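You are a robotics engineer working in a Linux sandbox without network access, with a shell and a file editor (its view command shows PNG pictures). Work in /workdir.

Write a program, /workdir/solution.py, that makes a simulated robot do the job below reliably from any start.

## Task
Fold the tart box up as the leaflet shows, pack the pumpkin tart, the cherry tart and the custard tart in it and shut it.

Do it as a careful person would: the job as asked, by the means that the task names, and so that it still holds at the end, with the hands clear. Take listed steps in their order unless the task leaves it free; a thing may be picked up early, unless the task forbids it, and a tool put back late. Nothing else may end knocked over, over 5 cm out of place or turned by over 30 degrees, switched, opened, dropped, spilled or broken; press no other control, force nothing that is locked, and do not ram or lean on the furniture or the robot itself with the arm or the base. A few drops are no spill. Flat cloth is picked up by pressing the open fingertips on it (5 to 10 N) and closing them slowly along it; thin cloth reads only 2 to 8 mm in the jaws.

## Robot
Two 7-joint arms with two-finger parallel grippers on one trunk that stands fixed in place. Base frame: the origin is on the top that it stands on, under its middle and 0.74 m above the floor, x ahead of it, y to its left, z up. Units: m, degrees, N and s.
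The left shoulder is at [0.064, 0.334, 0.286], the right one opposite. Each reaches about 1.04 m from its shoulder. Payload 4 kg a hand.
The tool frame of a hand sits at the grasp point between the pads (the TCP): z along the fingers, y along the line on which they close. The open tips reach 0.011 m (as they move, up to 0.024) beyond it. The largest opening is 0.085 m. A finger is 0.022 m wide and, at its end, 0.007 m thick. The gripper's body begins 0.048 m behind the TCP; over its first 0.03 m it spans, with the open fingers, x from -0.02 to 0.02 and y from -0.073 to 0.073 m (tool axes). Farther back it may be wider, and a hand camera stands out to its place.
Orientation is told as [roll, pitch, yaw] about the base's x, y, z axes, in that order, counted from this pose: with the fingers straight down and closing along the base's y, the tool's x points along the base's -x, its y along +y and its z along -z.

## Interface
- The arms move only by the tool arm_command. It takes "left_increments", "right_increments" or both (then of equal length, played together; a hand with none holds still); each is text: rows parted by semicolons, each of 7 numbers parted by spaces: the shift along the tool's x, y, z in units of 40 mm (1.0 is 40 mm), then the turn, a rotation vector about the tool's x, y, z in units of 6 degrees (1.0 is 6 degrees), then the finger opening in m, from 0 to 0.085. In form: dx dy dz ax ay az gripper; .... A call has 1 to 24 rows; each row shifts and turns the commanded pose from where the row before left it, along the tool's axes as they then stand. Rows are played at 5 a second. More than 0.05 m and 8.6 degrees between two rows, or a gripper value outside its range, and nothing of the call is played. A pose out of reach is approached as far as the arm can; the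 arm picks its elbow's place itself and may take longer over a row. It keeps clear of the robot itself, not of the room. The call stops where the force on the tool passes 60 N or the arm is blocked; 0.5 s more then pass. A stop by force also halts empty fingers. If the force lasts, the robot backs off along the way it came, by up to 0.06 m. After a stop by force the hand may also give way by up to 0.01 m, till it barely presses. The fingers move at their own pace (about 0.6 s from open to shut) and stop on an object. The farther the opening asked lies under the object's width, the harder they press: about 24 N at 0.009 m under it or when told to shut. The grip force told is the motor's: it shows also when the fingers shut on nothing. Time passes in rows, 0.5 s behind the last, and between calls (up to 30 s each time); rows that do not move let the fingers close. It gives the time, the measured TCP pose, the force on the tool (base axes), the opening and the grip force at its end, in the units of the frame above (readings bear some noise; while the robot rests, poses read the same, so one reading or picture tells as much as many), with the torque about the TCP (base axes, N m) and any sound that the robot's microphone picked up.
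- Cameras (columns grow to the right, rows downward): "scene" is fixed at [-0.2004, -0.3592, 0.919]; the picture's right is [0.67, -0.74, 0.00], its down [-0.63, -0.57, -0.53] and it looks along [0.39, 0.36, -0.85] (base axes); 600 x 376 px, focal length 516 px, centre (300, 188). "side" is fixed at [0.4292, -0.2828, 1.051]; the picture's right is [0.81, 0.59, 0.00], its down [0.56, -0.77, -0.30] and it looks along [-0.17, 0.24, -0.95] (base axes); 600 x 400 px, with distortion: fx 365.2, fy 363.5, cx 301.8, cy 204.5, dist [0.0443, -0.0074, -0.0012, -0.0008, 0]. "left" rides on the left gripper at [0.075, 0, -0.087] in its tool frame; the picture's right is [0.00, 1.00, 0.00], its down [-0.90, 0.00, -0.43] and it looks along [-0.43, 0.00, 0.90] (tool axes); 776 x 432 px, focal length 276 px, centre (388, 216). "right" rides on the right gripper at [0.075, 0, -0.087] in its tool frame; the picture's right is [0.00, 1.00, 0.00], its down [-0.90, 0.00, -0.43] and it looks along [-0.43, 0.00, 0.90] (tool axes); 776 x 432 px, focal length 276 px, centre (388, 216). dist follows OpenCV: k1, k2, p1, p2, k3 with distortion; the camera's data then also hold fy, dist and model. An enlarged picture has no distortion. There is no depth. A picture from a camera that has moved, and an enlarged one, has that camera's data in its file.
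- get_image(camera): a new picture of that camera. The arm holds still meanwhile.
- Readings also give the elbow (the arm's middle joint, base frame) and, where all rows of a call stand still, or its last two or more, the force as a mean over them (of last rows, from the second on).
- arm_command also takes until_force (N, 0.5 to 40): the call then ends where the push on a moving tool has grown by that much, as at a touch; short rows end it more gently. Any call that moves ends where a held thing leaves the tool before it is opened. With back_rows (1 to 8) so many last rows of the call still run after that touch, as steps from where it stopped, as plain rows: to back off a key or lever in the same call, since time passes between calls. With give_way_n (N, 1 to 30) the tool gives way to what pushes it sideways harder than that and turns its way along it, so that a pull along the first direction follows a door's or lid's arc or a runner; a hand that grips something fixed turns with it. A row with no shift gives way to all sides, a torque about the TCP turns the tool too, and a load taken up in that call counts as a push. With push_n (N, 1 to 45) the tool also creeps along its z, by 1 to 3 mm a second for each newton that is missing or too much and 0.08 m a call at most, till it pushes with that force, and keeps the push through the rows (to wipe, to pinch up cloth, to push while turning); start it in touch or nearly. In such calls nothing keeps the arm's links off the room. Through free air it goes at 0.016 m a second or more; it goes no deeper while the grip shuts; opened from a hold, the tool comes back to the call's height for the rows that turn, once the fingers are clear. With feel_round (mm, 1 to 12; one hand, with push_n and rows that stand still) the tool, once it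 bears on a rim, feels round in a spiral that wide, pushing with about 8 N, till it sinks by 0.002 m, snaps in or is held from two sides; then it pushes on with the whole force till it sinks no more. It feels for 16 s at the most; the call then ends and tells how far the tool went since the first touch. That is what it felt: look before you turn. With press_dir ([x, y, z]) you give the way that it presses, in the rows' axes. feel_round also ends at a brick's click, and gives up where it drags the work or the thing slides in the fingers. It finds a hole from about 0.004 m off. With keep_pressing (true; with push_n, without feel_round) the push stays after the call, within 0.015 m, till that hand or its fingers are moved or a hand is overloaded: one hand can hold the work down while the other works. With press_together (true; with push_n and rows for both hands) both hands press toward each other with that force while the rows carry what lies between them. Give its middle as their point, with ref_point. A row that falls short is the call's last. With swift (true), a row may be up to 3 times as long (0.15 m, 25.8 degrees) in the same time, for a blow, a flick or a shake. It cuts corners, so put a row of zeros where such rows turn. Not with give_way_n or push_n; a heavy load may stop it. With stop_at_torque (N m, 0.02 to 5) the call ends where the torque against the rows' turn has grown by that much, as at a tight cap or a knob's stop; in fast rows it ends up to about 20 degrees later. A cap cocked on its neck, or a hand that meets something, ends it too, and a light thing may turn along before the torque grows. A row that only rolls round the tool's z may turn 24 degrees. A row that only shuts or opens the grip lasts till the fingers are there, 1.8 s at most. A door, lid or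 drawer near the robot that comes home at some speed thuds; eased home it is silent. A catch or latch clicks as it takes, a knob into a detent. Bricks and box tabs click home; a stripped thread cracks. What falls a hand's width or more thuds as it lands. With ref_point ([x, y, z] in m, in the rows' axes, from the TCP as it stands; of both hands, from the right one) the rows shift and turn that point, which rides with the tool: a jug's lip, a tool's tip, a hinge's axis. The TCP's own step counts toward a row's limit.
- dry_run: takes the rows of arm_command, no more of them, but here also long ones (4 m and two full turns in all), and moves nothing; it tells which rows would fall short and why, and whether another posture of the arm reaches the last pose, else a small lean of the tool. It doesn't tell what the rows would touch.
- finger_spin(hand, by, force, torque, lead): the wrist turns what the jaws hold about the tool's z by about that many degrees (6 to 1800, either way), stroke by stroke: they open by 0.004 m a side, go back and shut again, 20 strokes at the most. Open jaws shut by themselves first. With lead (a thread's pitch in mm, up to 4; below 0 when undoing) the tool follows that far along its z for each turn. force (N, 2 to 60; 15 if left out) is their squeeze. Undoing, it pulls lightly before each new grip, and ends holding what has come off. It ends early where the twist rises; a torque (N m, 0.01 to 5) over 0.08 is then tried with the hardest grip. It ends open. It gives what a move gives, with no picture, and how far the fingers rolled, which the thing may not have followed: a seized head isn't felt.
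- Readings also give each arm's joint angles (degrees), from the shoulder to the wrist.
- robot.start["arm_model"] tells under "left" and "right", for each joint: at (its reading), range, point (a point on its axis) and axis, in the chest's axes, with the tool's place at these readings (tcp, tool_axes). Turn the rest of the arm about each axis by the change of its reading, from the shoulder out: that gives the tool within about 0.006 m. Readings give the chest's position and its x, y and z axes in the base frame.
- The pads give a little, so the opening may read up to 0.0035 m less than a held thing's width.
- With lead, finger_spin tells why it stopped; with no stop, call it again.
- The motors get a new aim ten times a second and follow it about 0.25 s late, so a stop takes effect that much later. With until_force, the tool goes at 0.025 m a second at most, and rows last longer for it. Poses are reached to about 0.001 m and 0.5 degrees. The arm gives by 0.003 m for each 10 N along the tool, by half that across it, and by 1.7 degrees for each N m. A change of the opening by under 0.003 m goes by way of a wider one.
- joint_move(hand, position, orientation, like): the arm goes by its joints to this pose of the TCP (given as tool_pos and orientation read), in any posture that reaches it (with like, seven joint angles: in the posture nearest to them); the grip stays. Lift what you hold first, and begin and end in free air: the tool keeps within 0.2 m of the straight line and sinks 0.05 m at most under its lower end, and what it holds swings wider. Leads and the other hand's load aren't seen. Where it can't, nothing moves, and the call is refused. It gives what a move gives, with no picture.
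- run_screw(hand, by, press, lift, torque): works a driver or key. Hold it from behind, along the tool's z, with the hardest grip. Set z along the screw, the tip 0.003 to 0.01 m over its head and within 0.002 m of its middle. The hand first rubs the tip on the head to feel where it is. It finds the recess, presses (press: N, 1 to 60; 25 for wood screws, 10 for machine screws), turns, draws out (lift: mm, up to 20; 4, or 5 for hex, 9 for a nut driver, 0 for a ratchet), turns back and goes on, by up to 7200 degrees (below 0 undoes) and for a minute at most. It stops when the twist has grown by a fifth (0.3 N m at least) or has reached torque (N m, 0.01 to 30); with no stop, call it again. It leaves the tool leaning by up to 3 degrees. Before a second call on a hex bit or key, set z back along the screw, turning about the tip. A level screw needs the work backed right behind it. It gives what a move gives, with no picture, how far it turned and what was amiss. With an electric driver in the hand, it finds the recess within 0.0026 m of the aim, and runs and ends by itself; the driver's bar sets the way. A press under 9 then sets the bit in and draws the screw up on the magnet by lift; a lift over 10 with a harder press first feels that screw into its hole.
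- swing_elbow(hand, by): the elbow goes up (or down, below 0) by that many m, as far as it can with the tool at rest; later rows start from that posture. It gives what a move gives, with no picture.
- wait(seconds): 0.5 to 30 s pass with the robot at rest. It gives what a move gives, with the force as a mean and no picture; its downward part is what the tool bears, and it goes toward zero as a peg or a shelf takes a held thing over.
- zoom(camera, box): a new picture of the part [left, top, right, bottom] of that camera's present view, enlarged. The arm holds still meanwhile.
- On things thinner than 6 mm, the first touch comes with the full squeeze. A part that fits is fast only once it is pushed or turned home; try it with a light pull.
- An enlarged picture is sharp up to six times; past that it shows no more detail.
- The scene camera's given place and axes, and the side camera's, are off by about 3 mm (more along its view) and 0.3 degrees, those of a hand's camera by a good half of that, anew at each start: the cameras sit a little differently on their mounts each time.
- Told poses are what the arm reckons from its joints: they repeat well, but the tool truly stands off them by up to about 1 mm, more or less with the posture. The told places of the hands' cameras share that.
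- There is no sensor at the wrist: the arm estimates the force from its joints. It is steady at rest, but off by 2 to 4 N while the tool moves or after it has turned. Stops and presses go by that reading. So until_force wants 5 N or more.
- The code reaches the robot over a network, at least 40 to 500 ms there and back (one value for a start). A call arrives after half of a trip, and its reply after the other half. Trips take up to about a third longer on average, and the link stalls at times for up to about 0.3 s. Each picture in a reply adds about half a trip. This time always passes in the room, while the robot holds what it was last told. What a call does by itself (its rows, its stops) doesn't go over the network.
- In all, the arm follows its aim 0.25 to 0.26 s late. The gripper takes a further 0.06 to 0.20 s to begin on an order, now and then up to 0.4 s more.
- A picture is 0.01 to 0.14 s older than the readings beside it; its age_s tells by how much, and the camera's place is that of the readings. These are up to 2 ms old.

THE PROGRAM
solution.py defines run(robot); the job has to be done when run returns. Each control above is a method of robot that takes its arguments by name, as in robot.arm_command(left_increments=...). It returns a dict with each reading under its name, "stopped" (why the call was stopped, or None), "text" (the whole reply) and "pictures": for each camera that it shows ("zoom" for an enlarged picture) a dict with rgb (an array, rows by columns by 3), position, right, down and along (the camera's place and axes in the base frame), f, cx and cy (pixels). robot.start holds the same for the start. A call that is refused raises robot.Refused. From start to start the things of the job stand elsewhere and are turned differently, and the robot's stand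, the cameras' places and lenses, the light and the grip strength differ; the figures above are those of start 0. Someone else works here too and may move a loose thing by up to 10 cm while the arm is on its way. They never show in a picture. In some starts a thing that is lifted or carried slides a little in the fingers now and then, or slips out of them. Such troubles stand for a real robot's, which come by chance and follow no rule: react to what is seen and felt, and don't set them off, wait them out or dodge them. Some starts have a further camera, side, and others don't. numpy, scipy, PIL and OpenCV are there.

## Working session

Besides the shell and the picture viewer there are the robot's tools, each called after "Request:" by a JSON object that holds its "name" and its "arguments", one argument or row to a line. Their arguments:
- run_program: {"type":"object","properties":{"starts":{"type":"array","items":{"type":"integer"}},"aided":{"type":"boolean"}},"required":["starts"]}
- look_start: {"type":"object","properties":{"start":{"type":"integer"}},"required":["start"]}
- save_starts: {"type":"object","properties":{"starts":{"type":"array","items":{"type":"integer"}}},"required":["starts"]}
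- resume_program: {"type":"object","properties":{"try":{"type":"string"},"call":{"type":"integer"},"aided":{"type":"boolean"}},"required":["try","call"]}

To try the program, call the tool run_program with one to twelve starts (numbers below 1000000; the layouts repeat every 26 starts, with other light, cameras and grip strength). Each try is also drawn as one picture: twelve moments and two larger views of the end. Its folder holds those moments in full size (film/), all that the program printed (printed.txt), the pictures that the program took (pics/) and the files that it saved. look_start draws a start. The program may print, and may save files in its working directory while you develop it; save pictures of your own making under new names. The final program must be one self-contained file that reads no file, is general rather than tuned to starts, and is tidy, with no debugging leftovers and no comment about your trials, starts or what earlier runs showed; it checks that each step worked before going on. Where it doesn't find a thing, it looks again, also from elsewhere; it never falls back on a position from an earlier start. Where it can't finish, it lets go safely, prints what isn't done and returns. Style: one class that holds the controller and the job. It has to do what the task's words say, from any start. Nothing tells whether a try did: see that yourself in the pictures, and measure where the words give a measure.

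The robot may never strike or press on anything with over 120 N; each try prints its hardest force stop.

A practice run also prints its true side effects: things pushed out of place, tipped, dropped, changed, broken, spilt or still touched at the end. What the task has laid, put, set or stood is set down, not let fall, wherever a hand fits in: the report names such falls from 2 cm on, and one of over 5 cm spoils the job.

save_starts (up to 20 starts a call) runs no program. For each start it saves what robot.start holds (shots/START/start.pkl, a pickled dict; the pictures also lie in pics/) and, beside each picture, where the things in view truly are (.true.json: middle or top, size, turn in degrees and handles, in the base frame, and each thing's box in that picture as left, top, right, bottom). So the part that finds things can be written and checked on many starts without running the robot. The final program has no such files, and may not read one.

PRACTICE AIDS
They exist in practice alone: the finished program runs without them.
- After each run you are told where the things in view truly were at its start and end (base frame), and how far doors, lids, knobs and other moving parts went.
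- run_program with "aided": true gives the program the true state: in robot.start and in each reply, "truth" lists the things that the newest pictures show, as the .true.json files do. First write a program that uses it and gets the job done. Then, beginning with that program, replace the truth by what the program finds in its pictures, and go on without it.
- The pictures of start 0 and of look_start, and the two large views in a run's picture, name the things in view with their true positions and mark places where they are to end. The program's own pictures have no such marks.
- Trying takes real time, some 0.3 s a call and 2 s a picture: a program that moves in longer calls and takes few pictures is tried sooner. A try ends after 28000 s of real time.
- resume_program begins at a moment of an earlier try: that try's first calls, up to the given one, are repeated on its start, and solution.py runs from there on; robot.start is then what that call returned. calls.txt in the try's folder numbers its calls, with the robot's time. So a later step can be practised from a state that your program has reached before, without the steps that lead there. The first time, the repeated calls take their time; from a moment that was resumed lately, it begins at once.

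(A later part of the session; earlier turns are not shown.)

```bash
cd /workdir; for f in e9 e10 e11 e18 e19 e20 e21; do echo "#### $f"; cat dev/$f.py; done
```

```text
#### e9
def run(robot):
    t0=time.time()
    d=Ops(robot); d.look()
    d.park('left'); d.drag('right',(.29,.075),90,(0,0),180); d.park('right')
    d.hold('left',45,-30,d.Rv(-20)); d.look()
    d.side('right',-1,-30,d.Rv(180))
    d.up('right'); d.park('left')
    d.hold('right',-45,-40,d.Rv(180)); d.look()
    d.side('left',1,-40,d.Rv(-0))
    d.up('right'); d.park('left'); d.hold('right',-50,50,d.Rv(180),20); d.look()
    d.ear('left',1,-1,d.Rv(-30),160,3)
    d.park('right'); d.hold('left',50,50,d.Rv(-30),20); d.look()
    d.ear('right',-1,-1,d.Rv(-150),160,3)
    d.park('right'); d.hold('left',50,-30,d.Rv(-20),20); d.look()
    d.ear('right',-1,1,d.Rv(180),160,3)
    d.park('left'); d.hold('right',-50,-50,d.Rv(-160),20); d.look()
    d.ear('left',1,1,d.Rv(-30,(0,-.2)),160,3)
    d.park('left'); d.park('right'); P=d.pic('scene'); d.zoom_at('scene',P,d.W(0,0,0),.25,'a'); d.log('left','end'); print(time.time()-t0)
#### e10
def run(robot):
    d=Ops(robot); d.look(); h='right'
    RW=d.Rv(-90); R=d.Rv(0)
    def at(y,z): return (tcp(d.W(-10,y-11,z),RW,OT),RW,0)
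    def C(y,z,w=0): return (tcp(d.W(-10,y,z),R,[0,0,tip(w/1000)]),R,w/1000)
    d.go(h,at(-170,20),at(-170,4)); d.go(h,at(-170,-5),until_force=6); d.log(h,'down')
    z0=d.L(d.cmd[h][0]+RW@OT)[2]+.1
    d.go(h,at(-164,z0),at(-156,z0),at(-156,z0+5),at(-155,z0+12),at(-153,20),at(-150,28),at(-146,36),step=.008); d.log(h,'lift')
    d.go(h,at(-139,38),at(-130,36),step=.01); d.log(h,'curl')
    d.go(h,at(-122,34),at(-115,34),step=.01); d.log(h,'curl')
    for aa in ((48,56,66,76),(88,98,108),(115,120)):
        d.go(h,*[at(-76.5-51*np.cos(a)+2,1.5+51*np.sin(a)) for a in np.radians(aa)]); d.log(h,'carry')
    pass
    d.go(h,C(-50,46),turn=8.4); d.log(h,'spun')
    d.go(h,C(-56,47,12),C(-62,47,24),C(-69,47,36),C(-69,47,36)); d.log(h,'opened')
    pass
    def S(w,z,ya=-79): return C(ya+w/2,z,w)
    for pts in (((36,41,-86),(36,38,-81),(36,34)),((32,27),(28,21)),((24,15),(20.5,13)),((0,13),(0,14),(0,15)),((0,17),(0,19))):
        r_=d.go(h,*[S(*p) if p[0]>9 else (S(9.7,p[1])[0]-Z*.0003,R,0) for p in pts],quiet=False); d.log(h,'squeeze')
    d.snap('squeezed')
    d.go(h,(None,None,.03),(None,None),(None,None)); d.log(h,'open')
    d.up(h,.12); d.log(h,'up'); d.snap('done')
#### e11
def run(robot):
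    d=Ops(robot); d.look(); h='right'; R=d.Rv(0)
    def C(y,z,w=0): return (tcp(d.W(-10,y,z),R,[0,0,tip(w/1000)]),R,w/1000)
    d.cmd[h]=C(-69,47,36)[:2]; d.grip[h]=.036
    def S(w,z,ya=-79): return C(ya+w/2,z,w)
    def Q(y,z): return (tcp(d.W(-10,y,z),R,[0,0,tip(.015)]),R,0)
    d.go(h,S(36,41,-86),S(36,38,-81),S(36,32),S(36,26),S(32,20),S(32,12),S(32,5)); d.log(h,'down')
    d.go(h,S(26,5),S(20,5),Q(-71,5),Q(-72,5),Q(-72,5),quiet=False); d.log(h,'squeeze')
    for y,z in ((-75,5),(-78,5),(-76,9),(-76,13),(-76,17),(-75,21)):
        if d.T['inner wall']['now']>80: break
        d.go(h,Q(y,z),Q(y,z),quiet=False); d.log(h,'squeeze')
    d.go(h,(None,None,.03),(None,None),(None,None)); d.log(h,'open')
    d.up(h,.12); d.log(h,'up'); d.snap('done')
#### e18
def corner(a,b,L=144.4,r=0):
    a,b=np.radians([a,a+b]); return 76.5+40.9*np.cos(a)+L*np.cos(b)-r*np.sin(b),1.5+40.9*np.sin(a)+L*np.sin(b)+r*np.cos(b)
def flap2(s,h,R,o,n,last,wait,pre=13,r=32.7):
    o=np.array([*o,0.]); n=np.array([*n,0.])
    def at(u,z): return s.T_(*(o+n*(u+11)+Z*z),R)
    s.go(h,at(r+6,6)); s.go(h,at(r+6,-6),until_force=6)
    z0=s.L(s.cmd[h][0]+R@OT)[2]+.1
    arc=lambda a:at(r*np.cos(np.radians(a))-pre*np.cos(np.radians(a*1.5)),z0+r*np.sin(np.radians(a)))
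    s.go(h,at(r-2,z0),at(r-pre+4,z0),*[arc(a) for a in (0,0,7,14,21,28,35,42)],at(r*.8,r*.6),at(r+5,r*.5),at(r+5,1.5),at(r,1.5),*[at(u,z) for u,z in [(26,2),(22,5.5),(18,9.5),(14,13),(4,17)]+last],step=.012); s.log(h,'over')
    if wait: s.call('wait',seconds=wait)
    s.go(h,at(min(last[-1][0]+10,-8),20),at(25,22),at(25,60)); s.log(h,'rel')
def prep(d):
    h='right'; d.park('left')
    d.carry(h,-84,10,90,[((.24,.115),93),((.24,.115),-90),((.18,.135),-90)])
    A,Bk=d.Rv(0),d.Rv(180)
    d.go(h,d.T_(-84,100,85,d.Rv(90)),d.T_(130,205,70,A)); jmove(d,'left',*d.T_(-35,205,90,d.Rv(180,(-.15,0)))[:2])
    d.press('left',-35,205,d.Rv(180,(-.15,0))); d.look()
    flap2(d,'right',A,(79.6,205),(1,0),[(-5,18)],0)
    d.rise('left','right',z=.09)
    d.move(right=[d.T_(35,205,70,d.Rv(0,(.15,0)))],left=[d.T_(-130,205,70,d.Rv(180,(0,.1)))])
    d.press('right',35,205,d.Rv(0,(.15,0))); d.look()
    flap2(d,'left',d.Rv(180,(0,.1)),(-79.6,205),(-1,0),[(-5,18)],0)
    d.rise('left','right',z=.09)
    RH=d.Rv(0,(0,-.25)); RW=d.Rv(90)
    d.move(right=[d.T_(35,205,70,d.Rv(0,(.15,0))),d.T_(0,160,70,RH)],left=[d.T_(-130,310,70,d.Rv(135)),d.T_(0,310,70,RW)])
    d.press('right',0,160,RH); d.look()
    flap2(d,'left',RW,(0,260.3),(0,1),[(-6,18),(-13,17),(-19,14),(-27,12),(-31,8),(-31,6)],8,14)
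    d.rise('left','right',z=.11); d.park('left')
    d.go(h,d.T_(84,10,85,d.Rv(90)))
    d.carry(h,84,10,90,[((.25,.12),-90),((.29,.115),-10)])
    RH=d.Rv(0,(0,-.45)); d.go(h,d.T_(0,-18,70,RH)); d.press(h,0,-18,RH,30); d.look()
    h='left'; R=d.Rv(0); RW=d.Rv(90)
    def pin(a,b,g=0,up=0):
        y,z=corner(a,b,142.9); t=np.radians(a+b+8); n=np.array([-np.sin(t),np.cos(t)])
        return d.T_(0,y+n[0]*(9+up),z+n[1]*(9+up),d.Rv(0,(0,-np.tan(t))),g)
    def ea(a,gap=0,z=14,rho=30):
        a=np.radians(a); t=np.array([-np.sin(a),np.cos(a),0]); n=np.array([np.cos(a),np.sin(a),0])
        return d.T_(*(np.array([86,73.3,z])+rho*t+(11*abs(n[0])+12*abs(n[1])+1.5+gap)*n),R)
    def at(y,z): return d.T_(0,y+11,z,RW)
    jmove(d,h,*ea(80,8,70)[:2]); d.go(h,ea(80,8),*[ea(a) for a in (80,100,120,140,155,165)]); d.call('wait',seconds=2)
    d.go(h,ea(140),ea(110),ea(88),ea(88,0,70)); d.log(h,'ear')
    d.go(h,pin(0,0,.03,50),pin(0,0,.03),pin(0,0),(None,None),(None,None),*[pin(*x) for x in ((0,4),(2,10),(6,13),(14,14),(22,14),(26,14))]); d.log(h,'lift')
    d.go(h,pin(20,10),pin(13,4),pin(13,4,.03),pin(13,4,.03),pin(13,4,.03,45)); d.log(h,'let go')
    d.go(h,at(275,100),at(275,15)); ws=[]
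    for a,b,pre,low in ((10,2,-3,24),(17,12,-3,28),(28,15,-2,28),(40,17,0,28),(52,18,0,28),(64,20,0,28),(76,22,0,28),(86,26,-8,28),(90,38,-15,25)):
        y,z=corner(a,b); ws.append(at(y-pre,z-low))
    d.go(h,*ws,step=.03); d.log(h,'up'); d.call('wait',seconds=6); d.log(h,'held')
    d.go(h,at(y+50,z-10),at(190,125),at(200,220)); d.log(h,'rel')
    d.rise('right',z=.12)
def shut(d):
    d.look(); a,b=d.T['back wall']['now'],d.T['lid']['now']; print('rest',a,b,[d.T[n+' lid wing']['now'] for n in HANDS])
    RR=d.Rv(180,(-.06,0)); RL=d.Rv(0,(.06,0))
    def both(x,a,b,r=27,dz=0):
        y,z=corner(a,b,130,r); return dict(left=[d.T_(x+11,y,z-12+dz,RL)],right=[d.T_(-x-11,y,z-12+dz,RR)])
    def seq(*ms): return {h:[m[h][0] for m in ms] for h in HANDS}
    m=both(118,a,b,23,50)
    d.go('left',m['left'][0]); d.go('right',d.T_(-60,-30,200,d.Rv(0))); jmove(d,'right',*m['right'][0][:2])
    d.move(**seq(both(118,a,b,23),both(104,a,b,23))); d.snap('a',at=(0,50,80),half=.2)
    d.move(**seq(*[both(x,a,b,r) for x,r in ((98,24),(92,25),(86,26),(81,27),(76,27))])); d.log('left','squeezed'); d.log('right','')
    for t in (.15,.3,.45,.6,.72,.84,.92,1):
        tot=a+b+(161-a-b)*t; aa=min(90,a+(tot-a-b)*.6)
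        d.move(**both(76,aa,tot-aa),step=.02); d.log('left','carry %d %d'%(aa,tot-aa))
    d.snap('b',at=(0,0,40),half=.16)
    d.move(**seq(both(84,90,71),both(100,90,71),both(100,90,71,27,70))); d.log('left','free')
    d.call('wait',seconds=3); d.look(); d.log('left','free')
    d.go('right',d.T_(-130,-40,130,RR)); d.go('left',d.T_(10,-35,130,RL),d.T_(10,-35,85,RL))
    for z in (70,60,50,43,39):
        d.go('left',d.T_(10,-35,z,RL),until_force=15); d.log('left','press')
    d.call('wait',seconds=5); d.go('left',d.T_(10,-35,60,RL),d.T_(120,-35,150,RL)); d.log('left','off')
    for k in range(3): d.call('wait',seconds=8); d.look(); print(d.T['lid']['now'],d.T['back wall']['now'],d.angles())
    d.snap('c',at=(0,0,40),half=.14)
def run(robot):
    d=Ops(robot); d.look(); prep(d); print('prep done',d.n); shut(d)
#### e19
def corner(a,b,L=144.4,r=0):
    a,b=np.radians([a,a+b]); return 76.5+40.9*np.cos(a)+L*np.cos(b)-r*np.sin(b),1.5+40.9*np.sin(a)+L*np.sin(b)+r*np.cos(b)
def shut(d):
    d.look(); a,b=d.T['back wall']['now'],d.T['lid']['now']; print('rest',a,b,[d.T[n+' lid wing']['now'] for n in HANDS])
    RL=d.Rv(180,(-.06,0)); RR=d.Rv(0,(.06,0))
    def both(x,a,b,r=27,dz=0):
        y,z=corner(a,b,130,r); return dict(left=[d.T_(-x-11,y,z-12+dz,RL)],right=[d.T_(x+11,y,z-12+dz,RR)])
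    def seq(*ms): return {h:[m[h][0] for m in ms] for h in HANDS}
    m=both(118,a,b,23,50)
    d.go('right',d.T_(130,-60,150,RR),m['right'][0]); d.go('left',m['left'][0])
    d.move(**seq(both(118,a,b,23),both(104,a,b,23))); d.snap('a',at=(0,50,80),half=.2)
    d.move(**seq(*[both(x,a,b,r) for x,r in ((98,24),(92,25),(86,26),(81,27),(76,27))])); d.log('left','squeezed'); d.log('right','')
    for t in (.15,.3,.45,.6,.72,.84,.92,1):
        tot=a+b+(161-a-b)*t; aa=min(90,a+(tot-a-b)*.6)
        d.move(**both(76,aa,tot-aa),step=.02); d.log('left','carry %d %d'%(aa,tot-aa))
    d.snap('b',at=(0,0,40),half=.16)
    d.move(**seq(both(84,90,71),both(100,90,71),both(100,90,71,27,70))); d.log('left','free')
    d.call('wait',seconds=3); d.look(); d.log('left','free')
    d.go('left',d.T_(-130,-20,150,RL)); d.go('right',d.T_(10,-35,130,RR),d.T_(10,-35,100,RR))
    for z in (70,60,50,43,39):
        d.go('right',d.T_(10,-35,z,RR),until_force=15); d.log('right','press')
    d.call('wait',seconds=5); d.go('right',d.T_(10,-35,60,RR),d.T_(120,-35,150,RR)); d.log('left','off')
    for k in range(3): d.call('wait',seconds=8); d.look(); print(d.T['lid']['now'],d.T['back wall']['now'],d.angles())
    d.snap('c',at=(0,0,40),half=.14)

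def run(robot):
    d=Ops(robot); d.look(); h='left'; RW=d.Rv(90)
    def at(y,z): return d.T_(0,y+11,z,RW)
    def pol(r,a,low): a=np.radians(a); return at(76.5+r*np.cos(a),1.5+r*np.sin(a)-low)
    def pin(a,b,g=0,up=0):
        y,z=corner(a,b,142.9); t=np.radians(a+b+8); n=np.array([-np.sin(t),np.cos(t)])
        return d.T_(0,y+n[0]*(9+up),z+n[1]*(9+up),d.Rv(0,(0,-np.tan(t))),g)
    d.go(h,pin(0,0,.03,50),pin(0,0,.03),pin(0,0),(None,None),(None,None),*[pin(*x) for x in ((2,2),(8,4),(15,4),(22,4),(29,4),(35,4))],*[(None,None)]*5); d.log(h,'lift')
    d.go(h,pin(24,3),pin(14,0),pin(14,0,.03),pin(14,0,.03),pin(14,0,.03,45)); d.log(h,'let go')
    d.go(h,at(272,100),at(272,8)); d.log(h,'behind')
    d.go(h,at(260,8),*[pol(181,a,24) for a in (10,13,17,22,30,40)]); d.log(h,'pass2')
    d.go(h,*[pol(181.5,a,26) for a in (50,60,70,80)]); d.log(h,'pass2'); ws=[]
    for a,b,pre,low in ((76,22,0,28),(86,26,-8,28),(90,38,-15,25)):
        y,z=corner(a,b); ws.append(at(y-pre,z-low))
    d.go(h,*ws,step=.03); d.log(h,'up'); d.call('wait',seconds=6); d.log(h,'held')
    d.go(h,at(y+50,z-10),at(190,125),at(200,220)); d.log(h,'rel')
    d.rise('right',z=.09); d.park('left'); d.look()
    if d.T['back wall']['now']<30: return
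    d.carry('right',0,-73,0,[((.35,.04),-90)])
    print('prep done',d.n); shut(d)
#### e20
def corner(a,b,L=144.4,r=0):
    a,b=np.radians([a,a+b]); return 76.5+40.9*np.cos(a)+L*np.cos(b)-r*np.sin(b),1.5+40.9*np.sin(a)+L*np.sin(b)+r*np.cos(b)
def crease(d):
    h='left'; RW=d.Rv(90); RS=d.Rv(-90,(0,-.3))
    def at(y,z): return d.T_(0,y+11,z,RW)
    d.rise('right',z=.1)
    d.move(right=[d.T_(0,-100,75,RS),d.T_(0,-100,15,RS),d.T_(0,-90,15,RS)],left=[at(205,150),at(205,120),at(185,120)])
    d.go(h,*[at(*corner(a,b,120)) for a,b in ((58,18),(68,22),(78,28),(88,35),(90,43),(90,50))],step=.03); d.log(h,'lid')
    d.call('wait',seconds=12); d.log(h,'held')
    d.go(h,*[at(*corner(a,b,120)) for a,b in ((85,38),(70,28),(52,18))],at(175,150),at(185,215)); d.log(h,'rel')
    d.go('right',d.T_(0,-105,15,RS),d.T_(0,-105,80,RS))
def pack(d,h,name,x,y,az):
    t=np.array(d.T[name]['centre']); R=frame(-Z,rot(Z,-10)@[1,0,0]); R=d.reach(h,t,R); o=[0,0,tip(.053)]
    P=lambda z,g:(tcp([t[0],t[1],z],R,o),R,g)
    d.go(h,P(.09,.072),P(.014,.072),P(.014,.048),(None,None),(None,None),quiet=False); print(d.r[h+'_finger_force'])
    R2=d.Rv(az); a=np.degrees(np.arctan2(-R2[1,0],-R2[0,0])-np.arctan2(-R[1,0],-R[0,0])); R2=rot(Z,a)@R
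    Q=lambda z,g:(tcp(d.W(x,y,z),R2,o),R2,g)
    d.go(h,P(.09,.048),Q(85,.048),Q(12,.048),quiet=False)
    d.go(h,Q(7.5,.048),Q(7,.048),Q(7,.060),(None,None),Q(90,.060),quiet=False); d.look(); print(name,d.L(np.array(d.T[name]['centre'])))
def shut(d):
    d.look(); a,b=d.T['back wall']['now'],d.T['lid']['now']; print('rest',a,b,[d.T[n+' lid wing']['now'] for n in HANDS])
    def both(x,a,b,r=27,dz=0,t=.2):
        RL=d.Rv(180,(-.06,t)); RR=d.Rv(0,(.06,t))
        y,z=corner(a,b,130,r); return dict(left=[d.T_(-x-11,y-12*t,z-12+dz,RL)],right=[d.T_(x+11,y-12*t,z-12+dz,RR)])
    def seq(*ms): return {h:[m[h][0] for m in ms] for h in HANDS}
    m=both(118,a,b,23,50)
    d.go('right',d.T_(130,-40,150,d.Rv(0)),m['right'][0]); d.go('left',m['left'][0])
    d.move(**seq(both(118,a,b,23),both(104,a,b,23),*[both(x,a,b,r) for x,r in ((98,24),(92,25),(86,26),(81,27),(76,27))])); d.log('left','squeezed')
    for aa,bb,t in ((a+3,b+10,.05),(a+12,b+17,-.1),(a+24,b+21,-.2),(86,50,-.2),(90,57,-.2),(90,64,-.2),(90,70,-.2)):
        d.move(**both(76,aa,bb,t=t),step=.02); d.log('left','carry %d %d'%(aa,bb))
    d.snap('b',at=(0,0,40),half=.16)
    d.move(**seq(both(84,90,70,t=-.2),both(104,90,70,t=-.2),both(104,90,70,27,70,-.2))); d.log('left','free')
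    d.call('wait',seconds=3); d.look(); d.log('left','free'); RR=d.Rv(0,(.06,0))
    d.go('left',d.T_(-130,-20,150,d.Rv(180,(-.06,0)))); d.go('right',d.T_(10,-35,130,RR),d.T_(10,-35,100,RR))
    for z in (70,60,50,43,39):
        d.go('right',d.T_(10,-35,z,RR),until_force=15); d.log('right','press')
    d.call('wait',seconds=5); d.go('right',d.T_(10,-35,60,RR),d.T_(120,-35,150,RR)); d.log('left','off')
    for k in range(3): d.call('wait',seconds=6); d.look(); print(d.T['lid']['now'],d.T['back wall']['now'],d.angles())
    d.snap('c',at=(0,0,40),half=.14)
def run(robot):
    d=Ops(robot); d.look(); crease(d); d.park('left'); d.look()
    d.go('right',d.T_(0,-80,80,d.Rv(0)))
    d.carry('right',0,-73,0,[((.35,.04),-90)])
    pack(d,'right','cherry tart',43,18,0); pack(d,'right','custard tart',-43,18,0)
    print('prep done',d.n); shut(d)
#### e21
def corner(a,b,L=144.4,r=0):
    a,b=np.radians([a,a+b]); return 76.5+40.9*np.cos(a)+L*np.cos(b)-r*np.sin(b),1.5+40.9*np.sin(a)+L*np.sin(b)+r*np.cos(b)
def shut(d):
    d.look(); d.c=np.array([.291,.041,0]); d.B=rot(Z,-90); 
    def both(x,a,b,r=27,dz=0,t=.2):
        RL=d.Rv(180,(-.06,t)); RR=d.Rv(0,(.06,t))
        y,z=corner(a,b,130,r); return dict(left=[d.T_(-x-11,y-12*t,z-12+dz,RL)],right=[d.T_(x+11,y-12*t,z-12+dz,RR)])
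    def seq(*ms): return {h:[m[h][0] for m in ms] for h in HANDS}
    for h in HANDS: d.cmd[h]=both(76,90,64,t=-.2)[h][0][:2]
    for aa,bb,t in ((90,66,-.1),(90,70,0)):
        d.move(**both(76,aa,bb,t=t),step=.02); d.log('left','carry %d %d'%(aa,bb))
    d.snap('b',at=(0,0,40),half=.16)
    d.move(**seq(both(84,90,70,t=0),both(104,90,70,t=0),both(104,90,70,27,70,0))); d.log('left','free')
    d.call('wait',seconds=3); d.look(); d.log('left','free'); RR=d.Rv(0,(.06,0))
    d.go('left',d.T_(-130,40,150,d.Rv(180,(-.06,0)))); d.go('right',d.T_(10,-35,130,RR),d.T_(10,-35,100,RR))
    for z in (70,60,50,43,39):
        d.go('right',d.T_(10,-35,z,RR),until_force=15); d.log('right','press')
    d.call('wait',seconds=5); d.go('right',d.T_(10,-35,60,RR),d.T_(120,-35,150,RR)); d.log('left','off')
    for k in range(3): d.call('wait',seconds=6); d.look(); print(d.T['lid']['now'],d.T['back wall']['now'],d.angles())
    d.snap('c',at=(0,0,40),half=.14)
def run(robot):
    d=Ops(robot); shut(d)
```

```bash
cd /workdir; cat tools/base.py tools/t_flat.py tools/t_map.py tools/t_tart.py tools/t_mean.py tools/last.sh tools/mos.py; ls runs | tail -15; ls runs/045_start0; ls shots | head -40
```

```text
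# offline harness: builds the class from src parts
import pickle,numpy as np,glob,time,cv2
from PIL import Image
np.set_printoptions(precision=2,suppress=True,linewidth=200)
def source(parts=None):
    fs=sorted(glob.glob('/workdir/src/[a-y]_*.py')); return ''.join(open(f).read() for f in fs)
open('/workdir/tools/_built.py','w').write(source())
from _built import *
import _built as M
class Fake:
    def __init__(s,start): s.start=start
    class Refused(Exception): pass
def new(s=0):
    return M.TartBoxPacker(Fake(pickle.load(open(f'/workdir/shots/{s%26}/start.pkl','rb'))))
def views_of(P,raw):
    out=[]
    for v in raw:
        if v['cam'] in HANDS: P.state.update(v['r']); out.append(P.to_view(v['cam'],v))
    return out
def true_pose(T):
    b=T['tart box']; A=[];Bq=[]
    for n,l in (('left side',(-84,0)),('right side',(84,0)),('front wall',(0,-76.5)),('back wall',(0,76.5))):
        if n in T and T[n]['at']==b['at']: A.append(l); Bq.append(np.array(T[n]['pivot'][:2])*1000)
    A=np.array(A+[(0,0)],float); Bq=np.array(Bq+[np.array(b['centre'][:2])*1000]); a=np.radians(b['yaw']); A0=A-A.mean(0); B0=Bq-Bq.mean(0)
    r=A0@np.array([[np.cos(a),np.sin(a)],[-np.sin(a),np.cos(a)]]); a+=(r[:,0]*B0[:,1]-r[:,1]*B0[:,0]).sum()/((A0**2).sum()+3400)
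    c=Bq.mean(0)-A.mean(0)@np.array([[np.cos(a),np.sin(a)],[-np.sin(a),np.cos(a)]])
    return np.array([*c,np.degrees(a)])
def overlay(P,v,pose,folds,reach=2,k=1):
    im=(cv2.cvtColor(v.colour,cv2.COLOR_Lab2RGB)*255).clip(0,255).astype(np.uint8); im[v.clear==0]//=2; im[v.clear==0,2]+=50
    im=cv2.resize(im,None,fx=k,fy=k,interpolation=cv2.INTER_CUBIC); e=P.edges_in(v,pose,folds)
    if len(e.index):
        off,st=P.match_edges(v,e,reach)
        for p,o,s,sc in zip(e.pixel,off,st,e.scale):
            cv2.circle(im,tuple(np.round(((p+.5)*k-.5)*8).astype(int)),8,(0,200,0) if s>.15 and abs(o/sc)<.6+.6/sc else (255,0,0),-1,cv2.LINE_AA,3)
    return im
from base import *
ims=[]
for s in (0,1,4,5,7,8,19,22,25):
    D=pickle.load(open(f'/workdir/runs/045_start{s}/survey.pkl','rb')); P=new(s); t=time.time(); V=views_of(P,D['views']); t1=time.time()
    folds={n:0. for n in CREASES}; slack={n:.3 for n in CREASES}
    C=P.search_box(V,folds,(250,0),np.array([260,440]),np.arange(-180,180,2.5)); t2=time.time()
    R=[P.fit_box(V,c,folds,slack,(8,5,3,2)) for c in C]; best=max(R,key=lambda r:r[2]); P.learn_tint(V,best[0])
    r=P.fit_box(V,best[0],folds,slack,(4,3,2,2,1.5),True); tp=true_pose(D['T'])
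    print(s,np.array([x[2] for x in R]),'err',r[0]-tp,'%.2f %.2f'%r[2:],P.mount_error,*P.card_tint.values(),'%.1f %.1f %.1f'%(t1-t,t2-t1,time.time()-t2))
    if s in (7,25): ims.append(np.hstack([overlay(P,V[i],r[0],r[1]) for i in (2,4)])); ims.append(np.hstack([overlay(P,V[i],r[0],r[1]) for i in (1,5)]))
Image.fromarray(np.vstack(ims)).save('/workdir/pics/m.png')
from base import *
rows=[];tt=[]
for s in (0,1,4,5,7,8,19,22,25):
    D=pickle.load(open(f'/workdir/runs/045_start{s}/survey.pkl','rb')); P=new(s); V=views_of(P,D['views'])
    folds={n:0. for n in CREASES}; slack={n:.3 for n in CREASES}; tp=true_pose(D['T']); P.learn_tint(V,tp)
    r=P.fit_box(V,tp,folds,slack,(4,3,2,2,1.5),True); print(s,r[0]-tp,r[2:])
    tb=P.agreement_at(V,0)
    fc,fcell,fs=np.array([-1200,-1600.]),8.,(400,400)
    fl=np.max([P.agreement_at(V,z,fc,fcell,fs) for z in (-740,)],0); fl=cv2.GaussianBlur(fl,(0,0),4)
    g=np.dstack([*(MAP_CORNER[:,None,None]+MAP_CELL*np.indices(MAP_SHAPE)),np.zeros(MAP_SHAPE)]); op=np.zeros(MAP_SHAPE)
    for v in V:
        q=v.origin+(g-v.origin)*(v.origin[2]+740)/v.origin[2]; valid=P.from_above(v,v.clear,0)[1]
        op=np.maximum(op,valid*P.sample(fl,((q[...,:2]-fc)/fcell)[...,::-1]))
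    L=[P.from_above(v,v.colour,0) for v in V]; m=sum(a*k[...,None] for a,k in L)/(sum(k for a,k in L)[...,None]+1e-3)
    im=cv2.cvtColor(m.astype(np.float32),cv2.COLOR_Lab2RGB)*255
    o=np.dstack([0*tb,np.clip(tb*400,0,255)*(tb>.2),np.clip(op*500,0,255)*(op>.15)])
    rows.append(np.vstack([im[::-1,::-1],o[::-1,::-1]]).astype(np.uint8))
    c=np.array(D['T']['cherry tart']['centre'][:2])*1000
    vs=sorted(V,key=lambda v:-P.from_above(v,v.clear,28,c-120,1.,(240,240))[1].sum())[:2]
    tt.append(np.vstack([cv2.cvtColor(P.from_above(v,v.colour,28,c-130,1.25,(208,208))[0],cv2.COLOR_Lab2RGB)*255 for v in vs]).astype(np.uint8))
rows.append(rows[0]*0)
im=Image.fromarray(np.vstack([np.hstack(rows[:5]),np.hstack(rows[5:])])); im=im.resize((1872,979)); Image.fromarray(np.vstack([np.array(im),np.hstack(tt)])).save('/workdir/pics/m.png')
from base import *
import json
st={n:[] for n in TARTS}; prof={n:[] for n in TARTS}; wood=[]; pics=[]
def add(P,v,T):
    for n in TARTS:
        if n+' tart' not in T: continue
        c=np.array(T[n+' tart']['centre'])*1000; c[2]=27
        pts=c+np.arange(0,40)[:,None,None]*heading(np.arange(0,360,10.))[None]; px=P.project(v,pts)
        if P.sample(v.clear,px).min()==0: continue
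        col=P.sample(v.colour,px); m=np.median(col[8:17].reshape(-1,3),0); st[n].append([m[0],np.degrees(np.arctan2(m[2],m[1])),np.hypot(m[1],m[2])/(m[0]+16)])
        if v.origin[2]<380 and unit(c-v.origin)[2]<-.9 and len(pics)<18: pics.append(cv2.cvtColor(P.from_above(v,v.colour,27,c[:2]-40,.4,(200,200))[0],cv2.COLOR_Lab2RGB)*255)
        if unit(c-v.origin)[2]<-.93: prof[n].append(col.mean(1))
for s in (0,1,4,5,7,8,19,22,25):
    D=pickle.load(open(f'/workdir/runs/045_start{s}/survey.pkl','rb')); P=new(s)
    for v in views_of(P,D['views']): add(P,v,D['T'])
for s in range(26):
    P=new(s); T={t['name']:t for f in glob.glob(f'/workdir/shots/{s}/pics/*.true.json') for t in json.load(open(f))['things']}
    for h in HANDS: add(P,P.to_view(h,P.robot.start['pictures'][h]),T)
for n in TARTS:
    print(n,len(st[n]),np.percentile(st[n],[0,5,50,95,100],axis=0).T); print(np.mean(prof[n],0)[14:36].T.round(0))
pics+= [pics[0]*0]*(18-len(pics)); Image.fromarray(np.vstack([np.hstack(pics[:9]),np.hstack(pics[9:])]).astype(np.uint8)).save('/workdir/pics/m.png')
from base import *
k=4; ys,xs=np.mgrid[305:-180:-1/k,-135:135:1/k]; acc=0;n=1e-6
for s in (0,1,4,5,7,8,19,22,25):
    D=pickle.load(open(f'/workdir/runs/045_start{s}/survey.pkl','rb')); P=new(s); V=views_of(P,D['views'])
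    folds={n:0. for n in CREASES}; slack={n:.3 for n in CREASES}; tp=true_pose(D['T']); P.learn_tint(V,tp)
    r=P.fit_box(V,tp,folds,slack,(4,3,2,2,1.5),True)
    for v in V:
        px=P.project(v,placed(np.dstack([xs,ys,0*xs+3]).reshape(-1,3),r[0]).reshape(*xs.shape,3)); m=P.sample(v.clear,px)[...,None]
        acc=acc+m*P.sample(v.colour,px); n=n+m
im=(cv2.cvtColor((acc/n).astype(np.float32),cv2.COLOR_Lab2RGB)*255).clip(0,255).astype(np.uint8)
im=np.clip((im.astype(float)-120)*2.2,0,255).astype(np.uint8)
for nme,(p,c) in PANELS.items():
    c=np.array(c); q=np.column_stack([(c[:,0]+135)*k,(305-c[:,1])*k])
    if c[:,0].mean()>=0: cv2.polylines(im,[np.round(q).astype(int)],True,(0,0,255),1)
for y in range(-180,305,10): cv2.putText(im,str(y),(0,(305-y)*k+4),0,.4,(255,0,0)); cv2.line(im,(30,(305-y)*k),(40,(305-y)*k),(255,0,0))
for x in range(-130,135,10):
    for y0 in (10,990): cv2.putText(im,str(x),((x+135)*k-10,y0),0,.35,(255,0,0)); cv2.line(im,((x+135)*k,y0),((x+135)*k,y0+10),(255,0,0))
Image.fromarray(np.hstack([im[:970],im[970:1940]])).save('/workdir/pics/m.png')
#!/bin/bash
cd /workdir; R=$(ls -d runs/* | sort -t/ -k2 -n | tail -1); ln -sfn $R last; echo $R; cat $R/log.txt | cut -c1-${1:-330}
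import sys
from PIL import Image
n=int(sys.argv[1]); fs=sys.argv[2:]; ims=[Image.open(f if f.endswith('.png') else '/workdir/last/'+f+'.png') for f in fs]
w=min(ims[0].size[0],1800//n); h=int(w*ims[0].size[1]/ims[0].size[0]); M=Image.new('RGB',(n*w,-(-len(ims)//n)*h))
for i,m in enumerate(ims): m.thumbnail((w,h)); M.paste(m,(i%n*w,i//n*h))
M.save('/workdir/pics/m.png')
039_start16
040_start16
041_start16
042_start16
043_start16
044_start16
045_start0
045_start1
045_start19
045_start22
045_start25
045_start4
045_start5
045_start7
045_start8
calls.txt
film
film.png
log.txt
pics
printed.txt
solution.py
survey.pkl
0
1
10
11
12
13
14
15
16
17
18
19
2
20
21
22
23
24
25
3
4
5
6
7
8
9
```

```bash
cd /workdir/tools; time python3 t_map.py; cat layouts.py
```

```text
0 [ 0.83 -0.63 -0.13] (np.float64(0.9173976608187134), np.float64(0.6039957734702723))
1 [-0.86 -0.12  0.12] (np.float64(0.9573742540494459), np.float64(0.6710911462865798))
4 [-1.16  0.74 -0.16] (np.float64(0.9652945924132365), np.float64(0.6190005441265827))
5 [-0.15  0.73  0.1 ] (np.float64(0.9681528662420382), np.float64(0.48986116855483863))
7 [-0.9   0.03  0.03] (np.float64(0.984179850124896), np.float64(0.6360624188185064))
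8 [-0.85 -0.14  0.44] (np.float64(0.962877030162413), np.float64(0.6237378575869765))
19 [-0.03  0.57 -0.11] (np.float64(0.9298107255520505), np.float64(0.6425721379885185))
22 [-0.77  0.59  0.01] (np.float64(0.8934426229508197), np.float64(0.7244238696550365))
25 [-0.65  0.35 -0.17] (np.float64(0.974341661039838), np.float64(0.5605568351874219))
import pickle,numpy as np,cv2
from PIL import Image
def rect(P,x0,x1,y0,y1,res,z=0.0):
    Y,X=np.meshgrid(np.arange(y1,y0,-res),np.arange(x1,x0,-res))
    W=np.stack([X,Y,X*0+z],-1)-P['position']
    d=W@P['along']; u=P['cx']+P['f']*(W@P['right'])/d-.5; v=P['cy']+P['f']*(W@P['down'])/d-.5
    H,Wd=P['rgb'].shape[:2]
    return cv2.remap(P['rgb'],u.astype('f4'),v.astype('f4'),cv2.INTER_LINEAR),(u>0)&(u<Wd-1)&(v>0)&(v<H-1)&(d>0)
tiles=[]
res=.0045
for s in range(26):
    d=pickle.load(open(f'shots/{s}/start.pkl','rb'))
    out=None
    for c in ('scene','side'):
        im,m=rect(d['pictures'][c],-.4,.75,-.8,.8,res)
        if out is None: out=im*m[...,None]; M=m
        else: out[m&~M]=im[m&~M]; M|=m
    out=np.ascontiguousarray(out.astype('u1'))
    px=lambda x,y:(int((.8-y)/res),int((.75-x)/res))
    for p in [(0,0),(.06,.33),(.06,-.33)]: cv2.circle(out,px(*p),10,(255,0,0),1)
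    cv2.rectangle(out,px(.4,.2),px(.1,-.2),(0,255,0),1)
    cv2.putText(out,str(s),(5,20),0,.7,(0,255,255),2)
    tiles.append(out)
tiles+= [tiles[0]*0]*4
Image.fromarray(np.vstack([np.hstack(tiles[i:i+5]) for i in range(0,30,5)])).save('pics/layouts.png')
real	0m7.503s
user	0m7.517s
sys	0m0.376s
```

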